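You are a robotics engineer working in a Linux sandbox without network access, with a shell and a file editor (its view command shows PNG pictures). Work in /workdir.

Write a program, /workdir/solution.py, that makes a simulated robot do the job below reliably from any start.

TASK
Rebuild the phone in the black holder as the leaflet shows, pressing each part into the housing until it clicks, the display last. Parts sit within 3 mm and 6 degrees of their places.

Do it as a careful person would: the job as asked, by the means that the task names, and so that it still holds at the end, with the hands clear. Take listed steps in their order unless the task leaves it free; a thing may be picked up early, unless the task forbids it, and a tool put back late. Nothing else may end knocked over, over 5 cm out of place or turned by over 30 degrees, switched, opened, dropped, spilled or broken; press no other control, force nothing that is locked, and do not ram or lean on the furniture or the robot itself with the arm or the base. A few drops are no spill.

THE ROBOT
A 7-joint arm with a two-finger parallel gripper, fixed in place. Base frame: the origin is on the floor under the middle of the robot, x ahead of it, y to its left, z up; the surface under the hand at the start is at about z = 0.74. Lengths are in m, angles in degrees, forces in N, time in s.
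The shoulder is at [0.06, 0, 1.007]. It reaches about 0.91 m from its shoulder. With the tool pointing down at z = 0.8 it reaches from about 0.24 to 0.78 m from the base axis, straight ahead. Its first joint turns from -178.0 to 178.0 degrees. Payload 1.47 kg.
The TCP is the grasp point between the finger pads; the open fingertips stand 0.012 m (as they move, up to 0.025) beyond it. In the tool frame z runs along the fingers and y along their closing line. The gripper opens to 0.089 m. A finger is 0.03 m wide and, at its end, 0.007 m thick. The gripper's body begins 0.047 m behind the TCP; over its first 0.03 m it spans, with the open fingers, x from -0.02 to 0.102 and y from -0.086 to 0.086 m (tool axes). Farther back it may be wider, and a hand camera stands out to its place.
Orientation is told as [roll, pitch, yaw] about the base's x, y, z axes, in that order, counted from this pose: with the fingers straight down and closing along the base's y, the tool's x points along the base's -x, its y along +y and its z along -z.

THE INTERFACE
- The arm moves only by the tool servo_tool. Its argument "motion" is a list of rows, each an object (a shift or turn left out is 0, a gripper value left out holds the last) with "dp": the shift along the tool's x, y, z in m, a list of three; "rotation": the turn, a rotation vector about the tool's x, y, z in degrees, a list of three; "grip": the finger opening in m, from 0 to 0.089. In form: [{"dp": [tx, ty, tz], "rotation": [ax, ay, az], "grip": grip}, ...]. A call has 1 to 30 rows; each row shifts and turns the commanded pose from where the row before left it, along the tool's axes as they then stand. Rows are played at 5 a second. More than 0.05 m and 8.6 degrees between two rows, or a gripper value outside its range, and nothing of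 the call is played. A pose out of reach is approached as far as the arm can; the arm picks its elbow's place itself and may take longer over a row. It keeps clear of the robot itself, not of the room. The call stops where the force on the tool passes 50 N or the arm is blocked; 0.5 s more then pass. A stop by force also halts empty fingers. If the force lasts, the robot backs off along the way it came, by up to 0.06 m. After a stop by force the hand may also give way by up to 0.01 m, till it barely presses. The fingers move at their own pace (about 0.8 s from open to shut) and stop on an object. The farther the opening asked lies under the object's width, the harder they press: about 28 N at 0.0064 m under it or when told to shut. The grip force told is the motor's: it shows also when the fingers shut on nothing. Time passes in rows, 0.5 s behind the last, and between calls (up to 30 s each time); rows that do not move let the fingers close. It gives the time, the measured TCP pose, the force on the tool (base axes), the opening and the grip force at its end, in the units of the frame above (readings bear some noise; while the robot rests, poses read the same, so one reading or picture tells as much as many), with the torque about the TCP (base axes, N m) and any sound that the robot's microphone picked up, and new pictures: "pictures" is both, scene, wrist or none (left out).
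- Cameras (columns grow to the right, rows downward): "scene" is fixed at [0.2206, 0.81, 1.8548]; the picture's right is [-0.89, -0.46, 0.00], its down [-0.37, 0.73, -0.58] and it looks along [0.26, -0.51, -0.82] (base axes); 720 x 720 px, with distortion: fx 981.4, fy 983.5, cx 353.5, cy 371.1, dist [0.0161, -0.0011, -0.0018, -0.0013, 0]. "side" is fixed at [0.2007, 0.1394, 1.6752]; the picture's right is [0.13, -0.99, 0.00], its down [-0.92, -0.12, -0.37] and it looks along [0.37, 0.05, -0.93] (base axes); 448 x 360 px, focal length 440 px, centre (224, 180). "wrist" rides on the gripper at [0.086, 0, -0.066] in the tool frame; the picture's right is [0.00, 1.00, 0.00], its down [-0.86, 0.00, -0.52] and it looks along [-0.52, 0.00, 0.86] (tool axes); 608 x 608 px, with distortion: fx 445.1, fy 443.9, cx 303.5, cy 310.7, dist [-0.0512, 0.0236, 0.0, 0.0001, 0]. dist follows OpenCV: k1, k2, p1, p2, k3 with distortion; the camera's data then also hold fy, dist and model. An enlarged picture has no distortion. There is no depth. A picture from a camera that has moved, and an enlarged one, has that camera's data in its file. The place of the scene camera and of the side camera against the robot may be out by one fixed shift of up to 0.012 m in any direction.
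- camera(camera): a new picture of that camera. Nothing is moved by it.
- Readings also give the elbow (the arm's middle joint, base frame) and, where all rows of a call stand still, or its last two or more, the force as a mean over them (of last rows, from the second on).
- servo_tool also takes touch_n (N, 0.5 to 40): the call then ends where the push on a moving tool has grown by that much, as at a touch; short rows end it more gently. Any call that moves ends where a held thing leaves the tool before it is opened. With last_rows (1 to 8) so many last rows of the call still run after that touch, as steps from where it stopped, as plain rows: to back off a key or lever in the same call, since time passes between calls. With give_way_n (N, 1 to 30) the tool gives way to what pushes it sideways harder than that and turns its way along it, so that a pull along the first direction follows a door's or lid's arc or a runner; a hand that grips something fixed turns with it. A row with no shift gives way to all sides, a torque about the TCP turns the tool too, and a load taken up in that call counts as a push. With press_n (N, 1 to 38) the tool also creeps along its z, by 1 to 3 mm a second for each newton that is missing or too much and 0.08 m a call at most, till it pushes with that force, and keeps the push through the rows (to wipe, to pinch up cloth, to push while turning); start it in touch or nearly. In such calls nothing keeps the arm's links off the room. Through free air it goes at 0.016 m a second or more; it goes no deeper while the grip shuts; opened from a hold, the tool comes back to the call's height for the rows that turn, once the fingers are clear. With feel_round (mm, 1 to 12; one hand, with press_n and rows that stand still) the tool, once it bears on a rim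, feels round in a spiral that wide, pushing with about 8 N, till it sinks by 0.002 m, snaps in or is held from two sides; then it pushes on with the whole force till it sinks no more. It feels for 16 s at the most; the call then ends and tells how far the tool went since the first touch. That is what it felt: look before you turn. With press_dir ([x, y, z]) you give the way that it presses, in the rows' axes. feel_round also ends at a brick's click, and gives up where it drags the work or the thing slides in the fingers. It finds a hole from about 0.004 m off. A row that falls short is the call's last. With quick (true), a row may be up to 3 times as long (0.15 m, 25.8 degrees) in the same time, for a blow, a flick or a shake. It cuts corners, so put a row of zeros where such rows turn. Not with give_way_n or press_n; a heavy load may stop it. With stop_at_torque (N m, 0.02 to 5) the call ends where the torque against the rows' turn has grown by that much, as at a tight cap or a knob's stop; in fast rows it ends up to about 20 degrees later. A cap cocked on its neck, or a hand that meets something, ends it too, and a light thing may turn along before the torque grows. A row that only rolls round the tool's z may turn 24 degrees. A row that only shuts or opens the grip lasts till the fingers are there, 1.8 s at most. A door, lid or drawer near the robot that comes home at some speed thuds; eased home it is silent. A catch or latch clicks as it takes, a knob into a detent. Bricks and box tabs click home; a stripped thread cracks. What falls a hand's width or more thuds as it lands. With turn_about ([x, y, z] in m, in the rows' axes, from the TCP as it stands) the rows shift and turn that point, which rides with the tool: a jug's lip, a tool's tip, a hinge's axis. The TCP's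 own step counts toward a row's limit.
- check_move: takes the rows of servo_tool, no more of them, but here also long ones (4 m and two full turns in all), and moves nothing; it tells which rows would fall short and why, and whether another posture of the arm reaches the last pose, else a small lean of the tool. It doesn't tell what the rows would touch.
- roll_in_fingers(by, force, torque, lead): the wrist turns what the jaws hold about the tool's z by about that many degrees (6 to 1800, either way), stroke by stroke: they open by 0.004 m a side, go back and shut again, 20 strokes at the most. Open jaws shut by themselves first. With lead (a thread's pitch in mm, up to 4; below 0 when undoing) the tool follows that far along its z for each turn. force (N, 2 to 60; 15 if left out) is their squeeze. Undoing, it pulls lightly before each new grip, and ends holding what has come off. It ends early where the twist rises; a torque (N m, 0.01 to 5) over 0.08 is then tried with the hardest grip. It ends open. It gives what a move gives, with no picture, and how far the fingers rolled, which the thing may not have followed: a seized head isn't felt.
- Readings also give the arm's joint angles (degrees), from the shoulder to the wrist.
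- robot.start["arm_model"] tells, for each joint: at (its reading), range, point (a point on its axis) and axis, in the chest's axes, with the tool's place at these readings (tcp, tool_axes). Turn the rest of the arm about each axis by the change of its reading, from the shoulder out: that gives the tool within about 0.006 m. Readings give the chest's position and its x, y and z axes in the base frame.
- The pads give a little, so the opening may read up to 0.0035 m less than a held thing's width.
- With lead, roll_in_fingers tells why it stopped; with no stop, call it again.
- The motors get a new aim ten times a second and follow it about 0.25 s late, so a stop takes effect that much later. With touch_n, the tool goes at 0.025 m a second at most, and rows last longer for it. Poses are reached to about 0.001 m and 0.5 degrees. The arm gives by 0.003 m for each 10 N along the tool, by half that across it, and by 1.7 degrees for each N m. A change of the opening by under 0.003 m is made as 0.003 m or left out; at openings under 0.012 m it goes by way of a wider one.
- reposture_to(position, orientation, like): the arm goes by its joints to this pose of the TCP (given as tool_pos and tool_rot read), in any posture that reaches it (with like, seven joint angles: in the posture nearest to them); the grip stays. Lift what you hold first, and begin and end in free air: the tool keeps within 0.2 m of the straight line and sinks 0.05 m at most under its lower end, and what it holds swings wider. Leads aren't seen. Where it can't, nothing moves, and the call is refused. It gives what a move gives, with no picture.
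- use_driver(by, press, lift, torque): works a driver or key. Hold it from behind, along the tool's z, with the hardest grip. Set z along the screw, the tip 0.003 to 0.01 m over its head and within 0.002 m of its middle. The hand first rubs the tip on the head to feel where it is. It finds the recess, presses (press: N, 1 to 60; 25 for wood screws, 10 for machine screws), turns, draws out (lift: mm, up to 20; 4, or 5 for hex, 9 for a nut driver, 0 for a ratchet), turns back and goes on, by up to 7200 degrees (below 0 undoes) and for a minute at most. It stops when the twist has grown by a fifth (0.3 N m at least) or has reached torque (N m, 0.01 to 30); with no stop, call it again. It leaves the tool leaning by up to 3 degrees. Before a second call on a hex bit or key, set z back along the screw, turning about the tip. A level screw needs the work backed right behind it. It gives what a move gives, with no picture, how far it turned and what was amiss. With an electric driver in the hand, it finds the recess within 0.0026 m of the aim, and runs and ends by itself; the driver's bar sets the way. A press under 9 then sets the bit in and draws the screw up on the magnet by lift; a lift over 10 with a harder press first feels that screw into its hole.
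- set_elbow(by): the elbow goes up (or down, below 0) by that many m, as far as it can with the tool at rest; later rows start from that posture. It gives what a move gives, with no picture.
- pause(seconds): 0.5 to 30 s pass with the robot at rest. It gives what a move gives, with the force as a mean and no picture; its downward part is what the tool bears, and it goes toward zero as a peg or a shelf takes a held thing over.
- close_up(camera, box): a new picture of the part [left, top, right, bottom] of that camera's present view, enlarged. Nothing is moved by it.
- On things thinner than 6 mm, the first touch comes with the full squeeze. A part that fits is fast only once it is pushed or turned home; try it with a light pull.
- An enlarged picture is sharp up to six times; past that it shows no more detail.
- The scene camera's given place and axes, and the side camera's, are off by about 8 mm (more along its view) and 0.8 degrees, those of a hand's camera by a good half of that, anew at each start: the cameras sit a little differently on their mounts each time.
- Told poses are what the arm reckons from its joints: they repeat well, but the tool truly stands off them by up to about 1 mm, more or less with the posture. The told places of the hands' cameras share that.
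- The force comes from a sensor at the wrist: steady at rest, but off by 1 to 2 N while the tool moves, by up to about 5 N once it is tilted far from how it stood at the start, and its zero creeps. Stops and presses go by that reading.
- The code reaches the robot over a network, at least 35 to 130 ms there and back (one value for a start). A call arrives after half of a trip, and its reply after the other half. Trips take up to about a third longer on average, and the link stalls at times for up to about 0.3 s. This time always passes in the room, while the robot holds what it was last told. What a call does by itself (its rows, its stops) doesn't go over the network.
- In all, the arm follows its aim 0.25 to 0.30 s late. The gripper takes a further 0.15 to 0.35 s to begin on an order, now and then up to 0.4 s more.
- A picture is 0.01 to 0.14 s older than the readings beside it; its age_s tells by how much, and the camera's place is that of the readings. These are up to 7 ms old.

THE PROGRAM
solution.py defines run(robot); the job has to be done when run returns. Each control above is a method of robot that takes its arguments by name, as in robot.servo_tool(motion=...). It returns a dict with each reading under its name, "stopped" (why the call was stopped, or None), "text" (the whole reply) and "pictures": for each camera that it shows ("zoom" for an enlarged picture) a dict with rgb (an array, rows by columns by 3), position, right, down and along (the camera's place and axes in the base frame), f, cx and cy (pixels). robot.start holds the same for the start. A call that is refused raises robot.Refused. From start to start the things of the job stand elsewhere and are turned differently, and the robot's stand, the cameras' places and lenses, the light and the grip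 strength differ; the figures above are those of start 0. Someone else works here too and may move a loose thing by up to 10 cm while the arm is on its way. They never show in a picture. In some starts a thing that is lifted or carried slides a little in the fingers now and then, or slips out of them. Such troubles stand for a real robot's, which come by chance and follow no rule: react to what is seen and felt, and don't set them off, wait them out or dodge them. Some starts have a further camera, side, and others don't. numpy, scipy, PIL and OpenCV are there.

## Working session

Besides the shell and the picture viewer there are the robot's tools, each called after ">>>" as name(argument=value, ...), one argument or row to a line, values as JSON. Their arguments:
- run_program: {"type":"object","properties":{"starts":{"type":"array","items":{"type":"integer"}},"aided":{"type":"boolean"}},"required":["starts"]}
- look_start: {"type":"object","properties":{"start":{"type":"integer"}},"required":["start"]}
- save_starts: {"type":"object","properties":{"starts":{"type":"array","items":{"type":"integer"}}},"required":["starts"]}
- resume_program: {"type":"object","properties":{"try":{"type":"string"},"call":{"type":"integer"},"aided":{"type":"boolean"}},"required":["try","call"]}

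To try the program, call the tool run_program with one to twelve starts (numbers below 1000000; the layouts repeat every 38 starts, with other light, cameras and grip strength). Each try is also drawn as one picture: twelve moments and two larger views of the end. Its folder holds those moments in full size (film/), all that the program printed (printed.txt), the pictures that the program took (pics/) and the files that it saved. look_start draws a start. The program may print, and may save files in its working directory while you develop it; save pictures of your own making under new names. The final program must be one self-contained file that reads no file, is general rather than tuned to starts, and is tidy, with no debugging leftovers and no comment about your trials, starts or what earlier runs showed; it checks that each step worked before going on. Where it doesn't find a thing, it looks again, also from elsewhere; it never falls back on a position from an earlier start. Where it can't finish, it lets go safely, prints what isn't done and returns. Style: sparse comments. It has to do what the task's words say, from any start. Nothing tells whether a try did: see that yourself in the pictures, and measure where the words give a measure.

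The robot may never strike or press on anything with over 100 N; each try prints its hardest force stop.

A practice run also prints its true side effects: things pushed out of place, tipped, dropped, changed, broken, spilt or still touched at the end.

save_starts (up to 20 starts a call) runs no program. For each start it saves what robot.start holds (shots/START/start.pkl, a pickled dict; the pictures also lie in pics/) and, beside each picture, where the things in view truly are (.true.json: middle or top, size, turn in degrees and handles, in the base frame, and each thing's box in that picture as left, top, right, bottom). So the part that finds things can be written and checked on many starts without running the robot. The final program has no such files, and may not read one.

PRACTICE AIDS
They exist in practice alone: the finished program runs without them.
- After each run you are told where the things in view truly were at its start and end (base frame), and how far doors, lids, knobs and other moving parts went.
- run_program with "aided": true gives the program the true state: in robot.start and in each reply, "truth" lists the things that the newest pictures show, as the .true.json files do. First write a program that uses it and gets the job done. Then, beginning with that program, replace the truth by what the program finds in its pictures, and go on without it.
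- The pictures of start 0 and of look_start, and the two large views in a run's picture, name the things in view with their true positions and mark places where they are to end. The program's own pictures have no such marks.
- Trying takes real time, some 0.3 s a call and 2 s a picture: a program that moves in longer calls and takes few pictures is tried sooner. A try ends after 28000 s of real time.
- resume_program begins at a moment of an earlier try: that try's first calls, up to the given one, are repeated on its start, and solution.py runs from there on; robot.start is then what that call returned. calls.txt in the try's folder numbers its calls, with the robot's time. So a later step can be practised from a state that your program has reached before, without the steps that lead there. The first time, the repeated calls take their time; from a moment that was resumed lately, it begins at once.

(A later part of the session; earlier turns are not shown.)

>>> run_program(
  starts=[78,81,84,87,90,93,96,99,105,109],
)

```text
start 78: the program ran to its end; ended at 886 s after 665 calls; force stops 0; side effects: none; picture: runs/056_start78/film.png
truly, at the start (base frame, m): phone housing middle [0.672, 0.243, 0.755], turned -109.0 degrees; main board middle [0.733, 0.385, 0.754], turned -109.0 degrees; flat battery middle [0.786, 0.413, 0.75], turned 126.0 degrees; main camera middle [0.701, -0.145, 0.754], turned -77.0 degrees; earpiece middle [0.632, -0.153, 0.754], turned -87.0 degrees; selfie camera middle [0.708, -0.2, 0.754], turned -88.0 degrees; loudspeaker middle [0.538, -0.083, 0.754], turned -78.0 degrees; charging module middle [0.546, -0.153, 0.754], turned -89.0 degrees; vibration motor middle [0.638, -0.208, 0.754], turned -83.0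 degrees; shield can middle [0.552, 0.278, 0.753], turned -107.0 degrees; display link middle [0.572, 0.33, 0.753], turned -116.0 degrees; link cover middle [0.592, 0.381, 0.752], turned -108.0 degrees; motor bracket middle [0.613, 0.437, 0.752], turned -115.0 degrees; display panel middle [0.662, -0.067, 0.752], turned -85.0 degrees; large parts board middle [0.657, 0.329, 0.746], turned -111.0 degrees
truly, at the end (base frame, m): phone housing middle [0.66, 0.09, 0.757], turned -90.0 degrees; main board middle [0.662, 0.073, 0.758], turned -90.0 degrees; flat battery middle [0.662, 0.102, 0.758], turned -90.0 degrees; main camera middle [0.713, 0.071, 0.758], turned -90.0 degrees; earpiece middle [0.715, 0.091, 0.758], turned -91.0 degrees; loudspeaker middle [0.608, 0.073, 0.758], turned -90.0 degrees; charging module middle [0.608, 0.094, 0.758], turned -90.0 degrees; shield can middle [0.654, 0.073, 0.76], turned -90.0 degrees; link cover middle [0.69, 0.073, 0.761], turned -91.0 degrees; motor bracket middle [0.608, 0.101, 0.76], turned -90.0 degrees; display panel middle [0.66, 0.09, 0.762], turned -90.0 degrees; phone leaflet middle [0.929, 0.09, 0.873], turned -90.0 degrees; small parts board middle [0.625, -0.134, 0.746], turned -83.0 degrees; large parts board middle [0.657, 0.329, 0.746], turned -111.0 degrees
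The phone is rebuilt.

start 81: the program ran to its end; ended at 816 s after 592 calls; force stops 0; side effects: none; picture: runs/056_start81/film.png
truly, at the start (base frame, m): phone housing middle [0.288, -0.617, 0.755], turned -179.0 degrees; main board middle [0.443, -0.626, 0.754], turned -179.0 degrees; flat battery middle [0.253, -0.297, 0.742], turned 77.0 degrees; main camera middle [-0.011, -0.645, 0.754], turned -159.0 degrees; earpiece middle [-0.029, -0.577, 0.754], turned -169.0 degrees; selfie camera middle [-0.064, -0.659, 0.754], turned -170.0 degrees; loudspeaker middle [0.026, -0.474, 0.754], turned -160.0 degrees; charging module middle [-0.042, -0.492, 0.754], turned -171.0 degrees; vibration motor middle [-0.082, -0.591, 0.754], turned -165.0 degrees; shield can middle [0.282, -0.492, 0.753], turned -177.0 degrees; display link middle [0.337, -0.493, 0.753], turned 174.0 degrees; link cover middle [0.391, -0.495, 0.752], turned -179.0 degrees; motor bracket middle [0.451, -0.496, 0.752], turned 175.0 degrees; display panel middle [0.061, -0.594, 0.752], turned -167.0 degrees; small parts board middle [-0.011, -0.567, 0.746], turned -165.0 degrees
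truly, at the end (base frame, m): phone housing middle [0.19, -0.56, 0.757], turned 180.0 degrees; main board middle [0.172, -0.562, 0.758], turned 180.0 degrees; flat battery middle [0.201, -0.562, 0.758], turned -180.0 degrees; loudspeaker middle [0.173, -0.508, 0.758], turned -180.0 degrees; charging module middle [0.194, -0.508, 0.758], turned 178.0 degrees; shield can middle [0.172, -0.554, 0.76], turned 180.0 degrees; display link middle [0.172, -0.59, 0.759], turned 179.0 degrees; link cover middle [0.172, -0.59, 0.761], turned -180.0 degrees; motor bracket middle [0.201, -0.508, 0.76], turned 180.0 degrees; display panel middle [0.19, -0.56, 0.762], turned -180.0 degrees; large parts board middle [0.365, -0.574, 0.746], turned 179.0 degrees; small parts board middle [-0.011, -0.567, 0.746], turned -165.0 degrees; phone leaflet middle [0.19, -0.829, 0.873], turned 180.0 degrees
The phone is rebuilt.

start 84: the program ran to its end; ended at 927 s after 653 calls; force stops 0; side effects: none; picture: runs/056_start84/film.png
truly, at the start (base frame, m): phone housing middle [0.636, 0.363, 0.755], turned -93.0 degrees; main board middle [0.654, 0.517, 0.754], turned -93.0 degrees; flat battery middle [0.77, 0.13, 0.742], turned 139.0 degrees; main camera middle [0.653, 0.034, 0.754], turned -86.0 degrees; earpiece middle [0.583, 0.036, 0.754], turned -96.0 degrees; selfie camera middle [0.651, -0.021, 0.754], turned -97.0 degrees; loudspeaker middle [0.5, 0.118, 0.754], turned -87.0 degrees; charging module middle [0.498, 0.048, 0.754], turned -98.0 degrees; vibration motor middle [0.581, -0.019, 0.754], turned -92.0 degrees; shield can middle [0.51, 0.364, 0.753], turned -91.0 degrees; display link middle [0.515, 0.419, 0.753], turned -100.0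 degrees; link cover middle [0.52, 0.473, 0.752], turned -92.0 degrees; motor bracket middle [0.525, 0.533, 0.752], turned -99.0 degrees; display panel middle [0.625, 0.117, 0.752], turned -94.0 degrees; small parts board middle [0.579, 0.056, 0.746], turned -92.0 degrees; large parts board middle [0.598, 0.442, 0.746], turned -95.0 degrees
truly, at the end (base frame, m): phone housing middle [0.66, 0.24, 0.757], turned -90.0 degrees; main board middle [0.662, 0.222, 0.758], turned -90.0 degrees; flat battery middle [0.662, 0.251, 0.758], turned -90.0 degrees; main camera middle [0.713, 0.221, 0.758], turned -92.0 degrees; earpiece middle [0.715, 0.241, 0.758], turned -90.0 degrees; shield can middle [0.654, 0.222, 0.76], turned -90.0 degrees; link cover middle [0.69, 0.222, 0.761], turned -91.0 degrees; motor bracket middle [0.608, 0.251, 0.76], turned -90.0 degrees; display panel middle [0.66, 0.24, 0.762], turned -90.0 degrees; small parts board middle [0.579, 0.056, 0.746], turned -92.0 degrees; large parts board middle [0.598, 0.442, 0.746], turned -95.0 degrees; phone leaflet middle [0.933, 0.181, 0.873], turned -90.0 degrees
Trying again: the battery is not where it was seen.
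The phone is rebuilt.

start 87: the program ran to its end; ended at 838 s after 610 calls; force stops 0; side effects: none; picture: runs/056_start87/film.png
truly, at the start (base frame, m): phone housing middle [0.384, -0.525, 0.755], turned -167.0 degrees; main board middle [0.537, -0.501, 0.754], turned -167.0 degrees; flat battery middle [0.607, -0.474, 0.745], turned 123.0 degrees; main camera middle [-0.012, -0.524, 0.754], turned 158.0 degrees; earpiece middle [0.021, -0.462, 0.754], turned 148.0 degrees; selfie camera middle [-0.061, -0.498, 0.754], turned 147.0 degrees; loudspeaker middle [0.131, -0.424, 0.754], turned 157.0 degrees; charging module middle [0.069, -0.392, 0.754], turned 146.0 degrees; vibration motor middle [-0.028, -0.436, 0.754], turned 152.0 degrees; shield can middle [0.351, -0.404, 0.753], turned -165.0 degrees; display link middle [0.405, -0.394, 0.753], turned -174.0 degrees; link cover middle [0.459, -0.384, 0.752], turned -166.0 degrees; motor bracket middle [0.518, -0.372, 0.752], turned -173.0 degrees; display panel middle [0.075, -0.536, 0.752], turned 150.0 degrees; small parts board middle [0.041, -0.467, 0.746], turned 152.0 degrees; phone leaflet middle [0.33, -0.77, 0.873], turned 172.0 degrees
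truly, at the end (base frame, m): phone housing middle [0.24, -0.56, 0.757], turned 180.0 degrees; main board middle [0.222, -0.562, 0.758], turned -180.0 degrees; flat battery middle [0.251, -0.562, 0.758], turned 180.0 degrees; main camera middle [0.221, -0.613, 0.758], turned 179.0 degrees; earpiece middle [0.241, -0.615, 0.758], turned -180.0 degrees; loudspeaker middle [0.223, -0.508, 0.758], turned 180.0 degrees; charging module middle [0.244, -0.508, 0.758], turned -180.0 degrees; shield can middle [0.222, -0.554, 0.76], turned 180.0 degrees; link cover middle [0.223, -0.59, 0.761], turned 180.0 degrees; motor bracket middle [0.251, -0.508, 0.76], turned 180.0 degrees; display panel middle [0.24, -0.56, 0.762], turned 180.0 degrees; phone leaflet middle [0.33, -0.77, 0.873], turned 172.0 degrees; small parts board middle [0.041, -0.467, 0.746], turned 152.0 degrees; large parts board middle [0.449, -0.467, 0.746], turned -169.0 degrees
The phone is rebuilt.

start 90: the program ran to its end; ended at 928 s after 704 calls; force stops 0; side effects: none; picture: runs/056_start90/film.png
truly, at the start (base frame, m): phone housing middle [0.566, 0.354, 0.755], turned -81.0 degrees; main board middle [0.553, 0.509, 0.754], turned -81.0 degrees; flat battery middle [0.541, 0.52, 0.756], turned 132.0 degrees; main camera middle [0.605, -0.014, 0.754], turned -82.0 degrees; earpiece middle [0.535, -0.017, 0.754], turned -92.0 degrees; selfie camera middle [0.607, -0.069, 0.754], turned -93.0 degrees; loudspeaker middle [0.447, 0.059, 0.754], turned -83.0 degrees; charging module middle [0.449, -0.01, 0.754], turned -94.0 degrees; vibration motor middle [0.537, -0.072, 0.754], turned -88.0 degrees; shield can middle [0.443, 0.33, 0.753], turned -79.0 degrees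; display link middle [0.437, 0.384, 0.753], turned -88.0 degrees; link cover middle [0.43, 0.439, 0.752], turned -80.0 degrees; motor bracket middle [0.423, 0.499, 0.752], turned -87.0 degrees; display panel middle [0.571, 0.067, 0.752], turned -90.0 degrees; small parts board middle [0.529, 0.003, 0.746], turned -88.0 degrees; green wide plug middle [0.432, -0.363, 0.744], turned -90.0 degrees
truly, at the end (base frame, m): phone housing middle [0.61, 0.19, 0.757], turned -90.0 degrees; main board middle [0.612, 0.172, 0.758], turned -90.0 degrees; flat battery middle [0.612, 0.201, 0.758], turned -90.0 degrees; main camera middle [0.663, 0.17, 0.758], turned -91.0 degrees; earpiece middle [0.665, 0.191, 0.758], turned -91.0 degrees; loudspeaker middle [0.558, 0.173, 0.758], turned -90.0 degrees; charging module middle [0.558, 0.194, 0.758], turned -90.0 degrees; shield can middle [0.604, 0.172, 0.76], turned -90.0 degrees; link cover middle [0.64, 0.172, 0.761], turned -90.0 degrees; motor bracket middle [0.558, 0.201, 0.76], turned -91.0 degrees; display panel middle [0.61, 0.19, 0.762], turned -90.0 degrees; small parts board middle [0.529, 0.003, 0.746], turned -88.0 degrees; phone leaflet middle [0.88, 0.303, 0.873], turned -91.0 degrees; large parts board middle [0.512, 0.424, 0.746], turned -83.0 degrees
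Trying again: the link cover slipped out.
The phone is rebuilt.

start 93: the program ran to its end; ended at 847 s after 663 calls; force stops 0; side effects: none; picture: runs/056_start93/film.png
truly, at the start (base frame, m): phone housing middle [0.631, 0.267, 0.755], turned -100.0 degrees; main board middle [0.667, 0.418, 0.754], turned -100.0 degrees; flat battery middle [0.505, 0.265, 0.752], turned 80.0 degrees; main camera middle [0.597, -0.124, 0.754], turned -112.0 degrees; earpiece middle [0.535, -0.092, 0.754], turned -122.0 degrees; selfie camera middle [0.571, -0.173, 0.754], turned -123.0 degrees; loudspeaker middle [0.496, 0.018, 0.754], turned -113.0 degrees; charging module middle [0.464, -0.044, 0.754], turned -124.0 degrees; vibration motor middle [0.509, -0.141, 0.754], turned -118.0 degrees; shield can middle [0.507, 0.282, 0.755], turned -97.0 degrees; display link middle [0.518, 0.336, 0.753], turned -107.0 degrees; link cover middle [0.529, 0.39, 0.752], turned -99.0 degrees; motor bracket middle [0.541, 0.449, 0.752], turned -106.0 degrees; display panel middle [0.608, -0.038, 0.752], turned -120.0 degrees
truly, at the end (base frame, m): phone housing middle [0.66, 0.14, 0.757], turned -90.0 degrees; main board middle [0.662, 0.122, 0.758], turned -90.0 degrees; flat battery middle [0.662, 0.151, 0.758], turned -90.0 degrees; main camera middle [0.713, 0.121, 0.758], turned -90.0 degrees; earpiece middle [0.715, 0.141, 0.758], turned -91.0 degrees; loudspeaker middle [0.608, 0.123, 0.758], turned -90.0 degrees; charging module middle [0.608, 0.144, 0.758], turned -91.0 degrees; shield can middle [0.654, 0.122, 0.76], turned -90.0 degrees; display link middle [0.69, 0.122, 0.759], turned -90.0 degrees; link cover middle [0.69, 0.122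, 0.761], turned -90.0 degrees; motor bracket middle [0.608, 0.151, 0.76], turned -90.0 degrees; display panel middle [0.66, 0.14, 0.762], turned -90.0 degrees; phone leaflet middle [0.876, 0.055, 0.873], turned -86.0 degrees; large parts board middle [0.602, 0.35, 0.746], turned -102.0 degrees; small parts board middle [0.54, -0.072, 0.746], turned -118.0 degrees
Trying again: the shield can slipped out.
Trying again: the shield can did not go in.
Trying again: the shield can is not where it was seen.
The phone is rebuilt.

start 96: the program ran to its end; ended at 825 s after 641 calls; force stops 0; side effects: none; picture: runs/056_start96/film.png
truly, at the start (base frame, m): phone housing middle [0.668, 0.33, 0.755], turned -87.0 degrees; main board middle [0.67, 0.485, 0.754], turned -87.0 degrees; flat battery middle [0.694, 0.447, 0.75], turned 82.0 degrees; main camera middle [0.685, -0.006, 0.754], turned -60.0 degrees; earpiece middle [0.621, -0.034, 0.754], turned -70.0 degrees; selfie camera middle [0.707, -0.057, 0.754], turned -71.0 degrees; loudspeaker middle [0.511, 0.005, 0.754], turned -61.0 degrees; charging module middle [0.539, -0.059, 0.754], turned -72.0 degrees; vibration motor middle [0.643, -0.085, 0.754], turned -66.0 degrees; shield can middle [0.543, 0.319, 0.753], turned -85.0 degrees; display link middle [0.542, 0.374, 0.753], turned -94.0 degrees; link cover middle [0.541, 0.429, 0.752], turned -86.0 degrees; motor bracket middle [0.54, 0.488, 0.752], turned -93.0 degrees; display panel middle [0.625, 0.057, 0.752], turned -68.0 degrees; green wide plug middle [0.432, -0.363, 0.744], turned -90.0 degrees; small parts board middle [0.608, -0.018, 0.746], turned -66.0 degrees
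truly, at the end (base frame, m): phone housing middle [0.61, 0.19, 0.757], turned -90.0 degrees; main board middle [0.612, 0.173, 0.758], turned -90.0 degrees; flat battery middle [0.612, 0.202, 0.758], turned -90.0 degrees; main camera middle [0.663, 0.171, 0.758], turned -91.0 degrees; earpiece middle [0.665, 0.191, 0.758], turned -91.0 degrees; loudspeaker middle [0.558, 0.173, 0.758], turned -89.0 degrees; charging module middle [0.558, 0.194, 0.758], turned -90.0 degrees; shield can middle [0.604, 0.173, 0.76], turned -90.0 degrees; link cover middle [0.64, 0.173, 0.761], turned -90.0 degrees; motor bracket middle [0.558, 0.201, 0.76], turned -90.0 degrees; display panel middle [0.61, 0.19, 0.762], turned -90.0 degrees; small parts board middle [0.608, -0.018, 0.746], turned -66.0 degrees; large parts board middle [0.621, 0.405, 0.746], turned -89.0 degrees; phone leaflet middle [0.879, 0.19, 0.873], turned -90.0 degrees
The phone is rebuilt.

start 99: the program ran to its end; ended at 918 s after 691 calls; force stops 0; side effects: none; picture: runs/056_start99/film.png
truly, at the start (base frame, m): phone housing middle [0.621, 0.331, 0.755], turned -65.0 degrees; main board middle [0.565, 0.475, 0.754], turned -65.0 degrees; flat battery middle [0.361, 0.413, 0.744], turned 70.0 degrees; main camera middle [0.663, -0.077, 0.754], turned -106.0 degrees; earpiece middle [0.598, -0.051, 0.754], turned -116.0 degrees; selfie camera middle [0.643, -0.128, 0.754], turned -117.0 degrees; loudspeaker middle [0.549, 0.055, 0.754], turned -107.0 degrees; charging module middle [0.523, -0.01, 0.754], turned -118.0 degrees; vibration motor middle [0.578, -0.102, 0.754], turned -112.0 degrees; shield can middle [0.51, 0.273, 0.753], turned -63.0 degrees; display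 link middle [0.488, 0.323, 0.753], turned -72.0 degrees; link cover middle [0.467, 0.374, 0.752], turned -64.0 degrees; motor bracket middle [0.443, 0.429, 0.752], turned -71.0 degrees; display panel middle [0.666, 0.01, 0.752], turned -114.0 degrees
truly, at the end (base frame, m): phone housing middle [0.61, 0.19, 0.757], turned -90.0 degrees; main board middle [0.613, 0.173, 0.758], turned -90.0 degrees; flat battery middle [0.613, 0.202, 0.758], turned -90.0 degrees; main camera middle [0.664, 0.171, 0.758], turned -91.0 degrees; earpiece middle [0.665, 0.191, 0.758], turned -90.0 degrees; loudspeaker middle [0.559, 0.173, 0.758], turned -90.0 degrees; charging module middle [0.559, 0.194, 0.758], turned -90.0 degrees; shield can middle [0.605, 0.173, 0.76], turned -90.0 degrees; display link middle [0.641, 0.173, 0.759], turned -90.0 degrees; link cover middle [0.641, 0.173, 0.761], turned -90.0 degrees; motor bracket middle [0.559, 0.201, 0.76], turned -90.0 degrees; display panel middle [0.61, 0.19, 0.762], turned -90.0 degrees; large parts board middle [0.55, 0.382, 0.746], turned -67.0 degrees; phone leaflet middle [0.873, 0.222, 0.873], turned -90.0 degrees; small parts board middle [0.601, -0.03, 0.746], turned -112.0 degrees
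Trying again: the vibration motor slipped out.
Trying again: the motor bracket slipped out.
The phone is rebuilt.

start 105: the program ran to its end; ended at 810 s after 608 calls; force stops 0; side effects: none; picture: runs/056_start105/film.png
truly, at the start (base frame, m): phone housing middle [0.69, 0.28, 0.755], turned -63.0 degrees; main board middle [0.629, 0.422, 0.754], turned -63.0 degrees; flat battery middle [0.638, 0.01, 0.757], turned 180.0 degrees; main camera middle [0.708, -0.129, 0.754], turned -92.0 degrees; earpiece middle [0.639, -0.119, 0.754], turned -102.0 degrees; selfie camera middle [0.7, -0.184, 0.754], turned -103.0 degrees; loudspeaker middle [0.566, -0.028, 0.754], turned -93.0 degrees; charging module middle [0.556, -0.097, 0.754], turned -104.0 degrees; vibration motor middle [0.631, -0.174, 0.754], turned -98.0 degrees; shield can middle [0.581, 0.218, 0.753], turned -61.0 degrees; display link middle [0.558, 0.267, 0.753], turned -70.0 degrees; link cover middle [0.534, 0.317, 0.752], turned -62.0 degrees; motor bracket middle [0.509, 0.372, 0.752], turned -69.0 degrees; display panel middle [0.69, -0.044, 0.752], turned -100.0 degrees; large parts board middle [0.617, 0.329, 0.746], turned -65.0 degrees; phone clip middle [0.566, 0.538, 0.788], turned -90.0 degrees
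truly, at the end (base frame, m): phone housing middle [0.66, 0.09, 0.757], turned -90.0 degrees; main board middle [0.663, 0.072, 0.758], turned -90.0 degrees; flat battery middle [0.663, 0.101, 0.758], turned -90.0 degrees; main camera middle [0.714, 0.07, 0.758], turned -90.0 degrees; earpiece middle [0.715, 0.091, 0.758], turned -90.0 degrees; loudspeaker middle [0.609, 0.073, 0.758], turned -90.0 degrees; charging module middle [0.609, 0.094, 0.758], turned -89.0 degrees; shield can middle [0.655, 0.072, 0.76], turned -90.0 degrees; link cover middle [0.691, 0.072, 0.761], turned -90.0 degrees; motor bracket middle [0.609, 0.101, 0.76], turned -90.0 degrees; display panel middle [0.66, 0.09, 0.762], turned -90.0 degrees; small parts board middle [0.637, -0.099, 0.746], turned -98.0 degrees; phone leaflet middle [0.902, 0.061, 0.873], turned -90.0 degrees; large parts board middle [0.618, 0.329, 0.746], turned -65.0 degrees
The phone is rebuilt.

start 109: the program ran to its end; ended at 899 s after 669 calls; force stops 0; side effects: none; picture: runs/056_start109/film.png
truly, at the start (base frame, m): phone housing middle [0.63, 0.393, 0.755], turned -101.0 degrees; main board middle [0.671, 0.542, 0.754], turned -101.0 degrees; flat battery middle [0.513, 0.524, 0.753], turned 14.0 degrees; main camera middle [0.657, 0.029, 0.754], turned -98.0 degrees; earpiece middle [0.59, 0.046, 0.754], turned -108.0 degrees; selfie camera middle [0.644, -0.025, 0.754], turned -109.0 degrees; loudspeaker middle [0.527, 0.144, 0.754], turned -99.0 degrees; charging module middle [0.51, 0.076, 0.754], turned -110.0 degrees; vibration motor middle [0.576, -0.007, 0.754], turned -104.0 degrees; shield can middle [0.506, 0.412, 0.753], turned -99.0 degrees; display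 link middle [0.519, 0.465, 0.753], turned -108.0 degrees; link cover middle [0.531, 0.519, 0.755], turned -100.0 degrees; motor bracket middle [0.546, 0.577, 0.752], turned -107.0 degrees; display panel middle [0.648, 0.116, 0.752], turned -106.0 degrees; small parts board middle [0.59, 0.067, 0.746], turned -104.0 degrees; large parts board middle [0.604, 0.476, 0.746], turned -103.0 degrees
truly, at the end (base frame, m): phone housing middle [0.66, 0.24, 0.757], turned -90.0 degrees; main board middle [0.662, 0.223, 0.758], turned -90.0 degrees; flat battery middle [0.662, 0.252, 0.758], turned -90.0 degrees; earpiece middle [0.715, 0.241, 0.758], turned -90.0 degrees; loudspeaker middle [0.608, 0.223, 0.758], turned -89.0 degrees; charging module middle [0.608, 0.244, 0.758], turned -90.0 degrees; shield can middle [0.654, 0.223, 0.76], turned -90.0 degrees; link cover middle [0.69, 0.223, 0.761], turned -91.0 degrees; motor bracket middle [0.608, 0.251, 0.76], turned -90.0 degrees; display panel middle [0.66, 0.24, 0.762], turned -90.0 degrees; small parts board middle [0.59, 0.067, 0.746], turned -104.0 degrees; phone leaflet middle [0.922, 0.336, 0.873], turned -86.0 degrees; large parts board middle [0.603, 0.476, 0.746], turned -103.0 degrees
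Trying again: the display link did not go in.
The phone is rebuilt.
```

```bash
cd /workdir && cmp solution.py final_v7.py && echo same; grep -nE "DEV|truth|open\(|pickle|start [0-9]" solution.py; head -22 solution.py
```

```text
same
"""Rebuilds the phone in its holder. Lengths are in mm, angles in degrees, poses are 4x4 matrices."""
import copy
import itertools
from collections import namedtuple

import cv2
import numpy as np
from scipy.optimize import least_squares
from scipy.spatial.transform import Rotation


class Trouble(Exception):
    """A step did not work."""


class Lost(Trouble):
    """A search of the whole bench found nothing."""


# ---------------------------------------------------------------- geometry

def shift(x=0.0, y=0.0, z=0.0):
```

View /workdir/runs/056_start109/film.png

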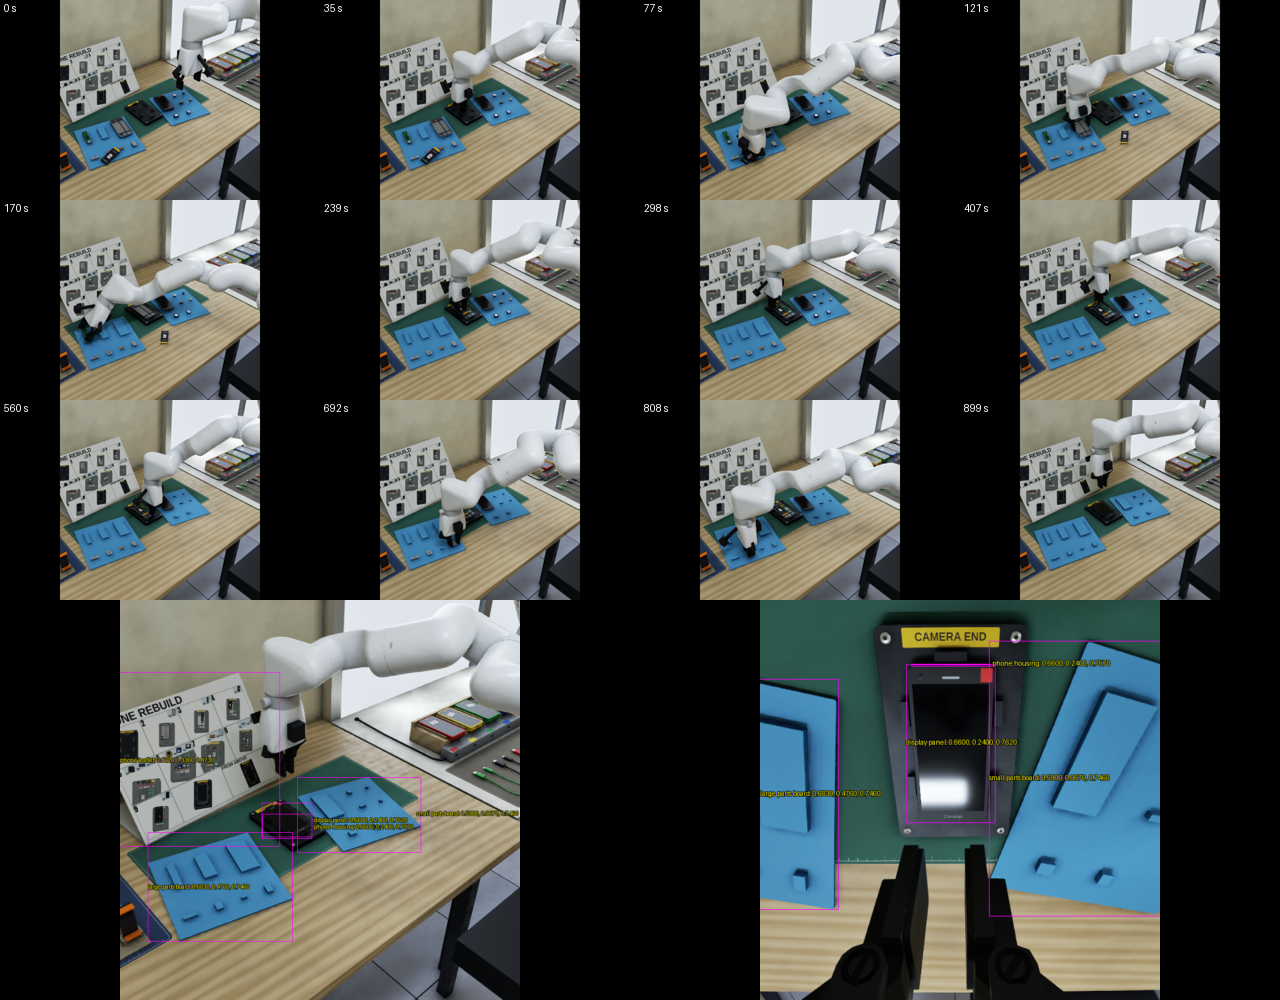

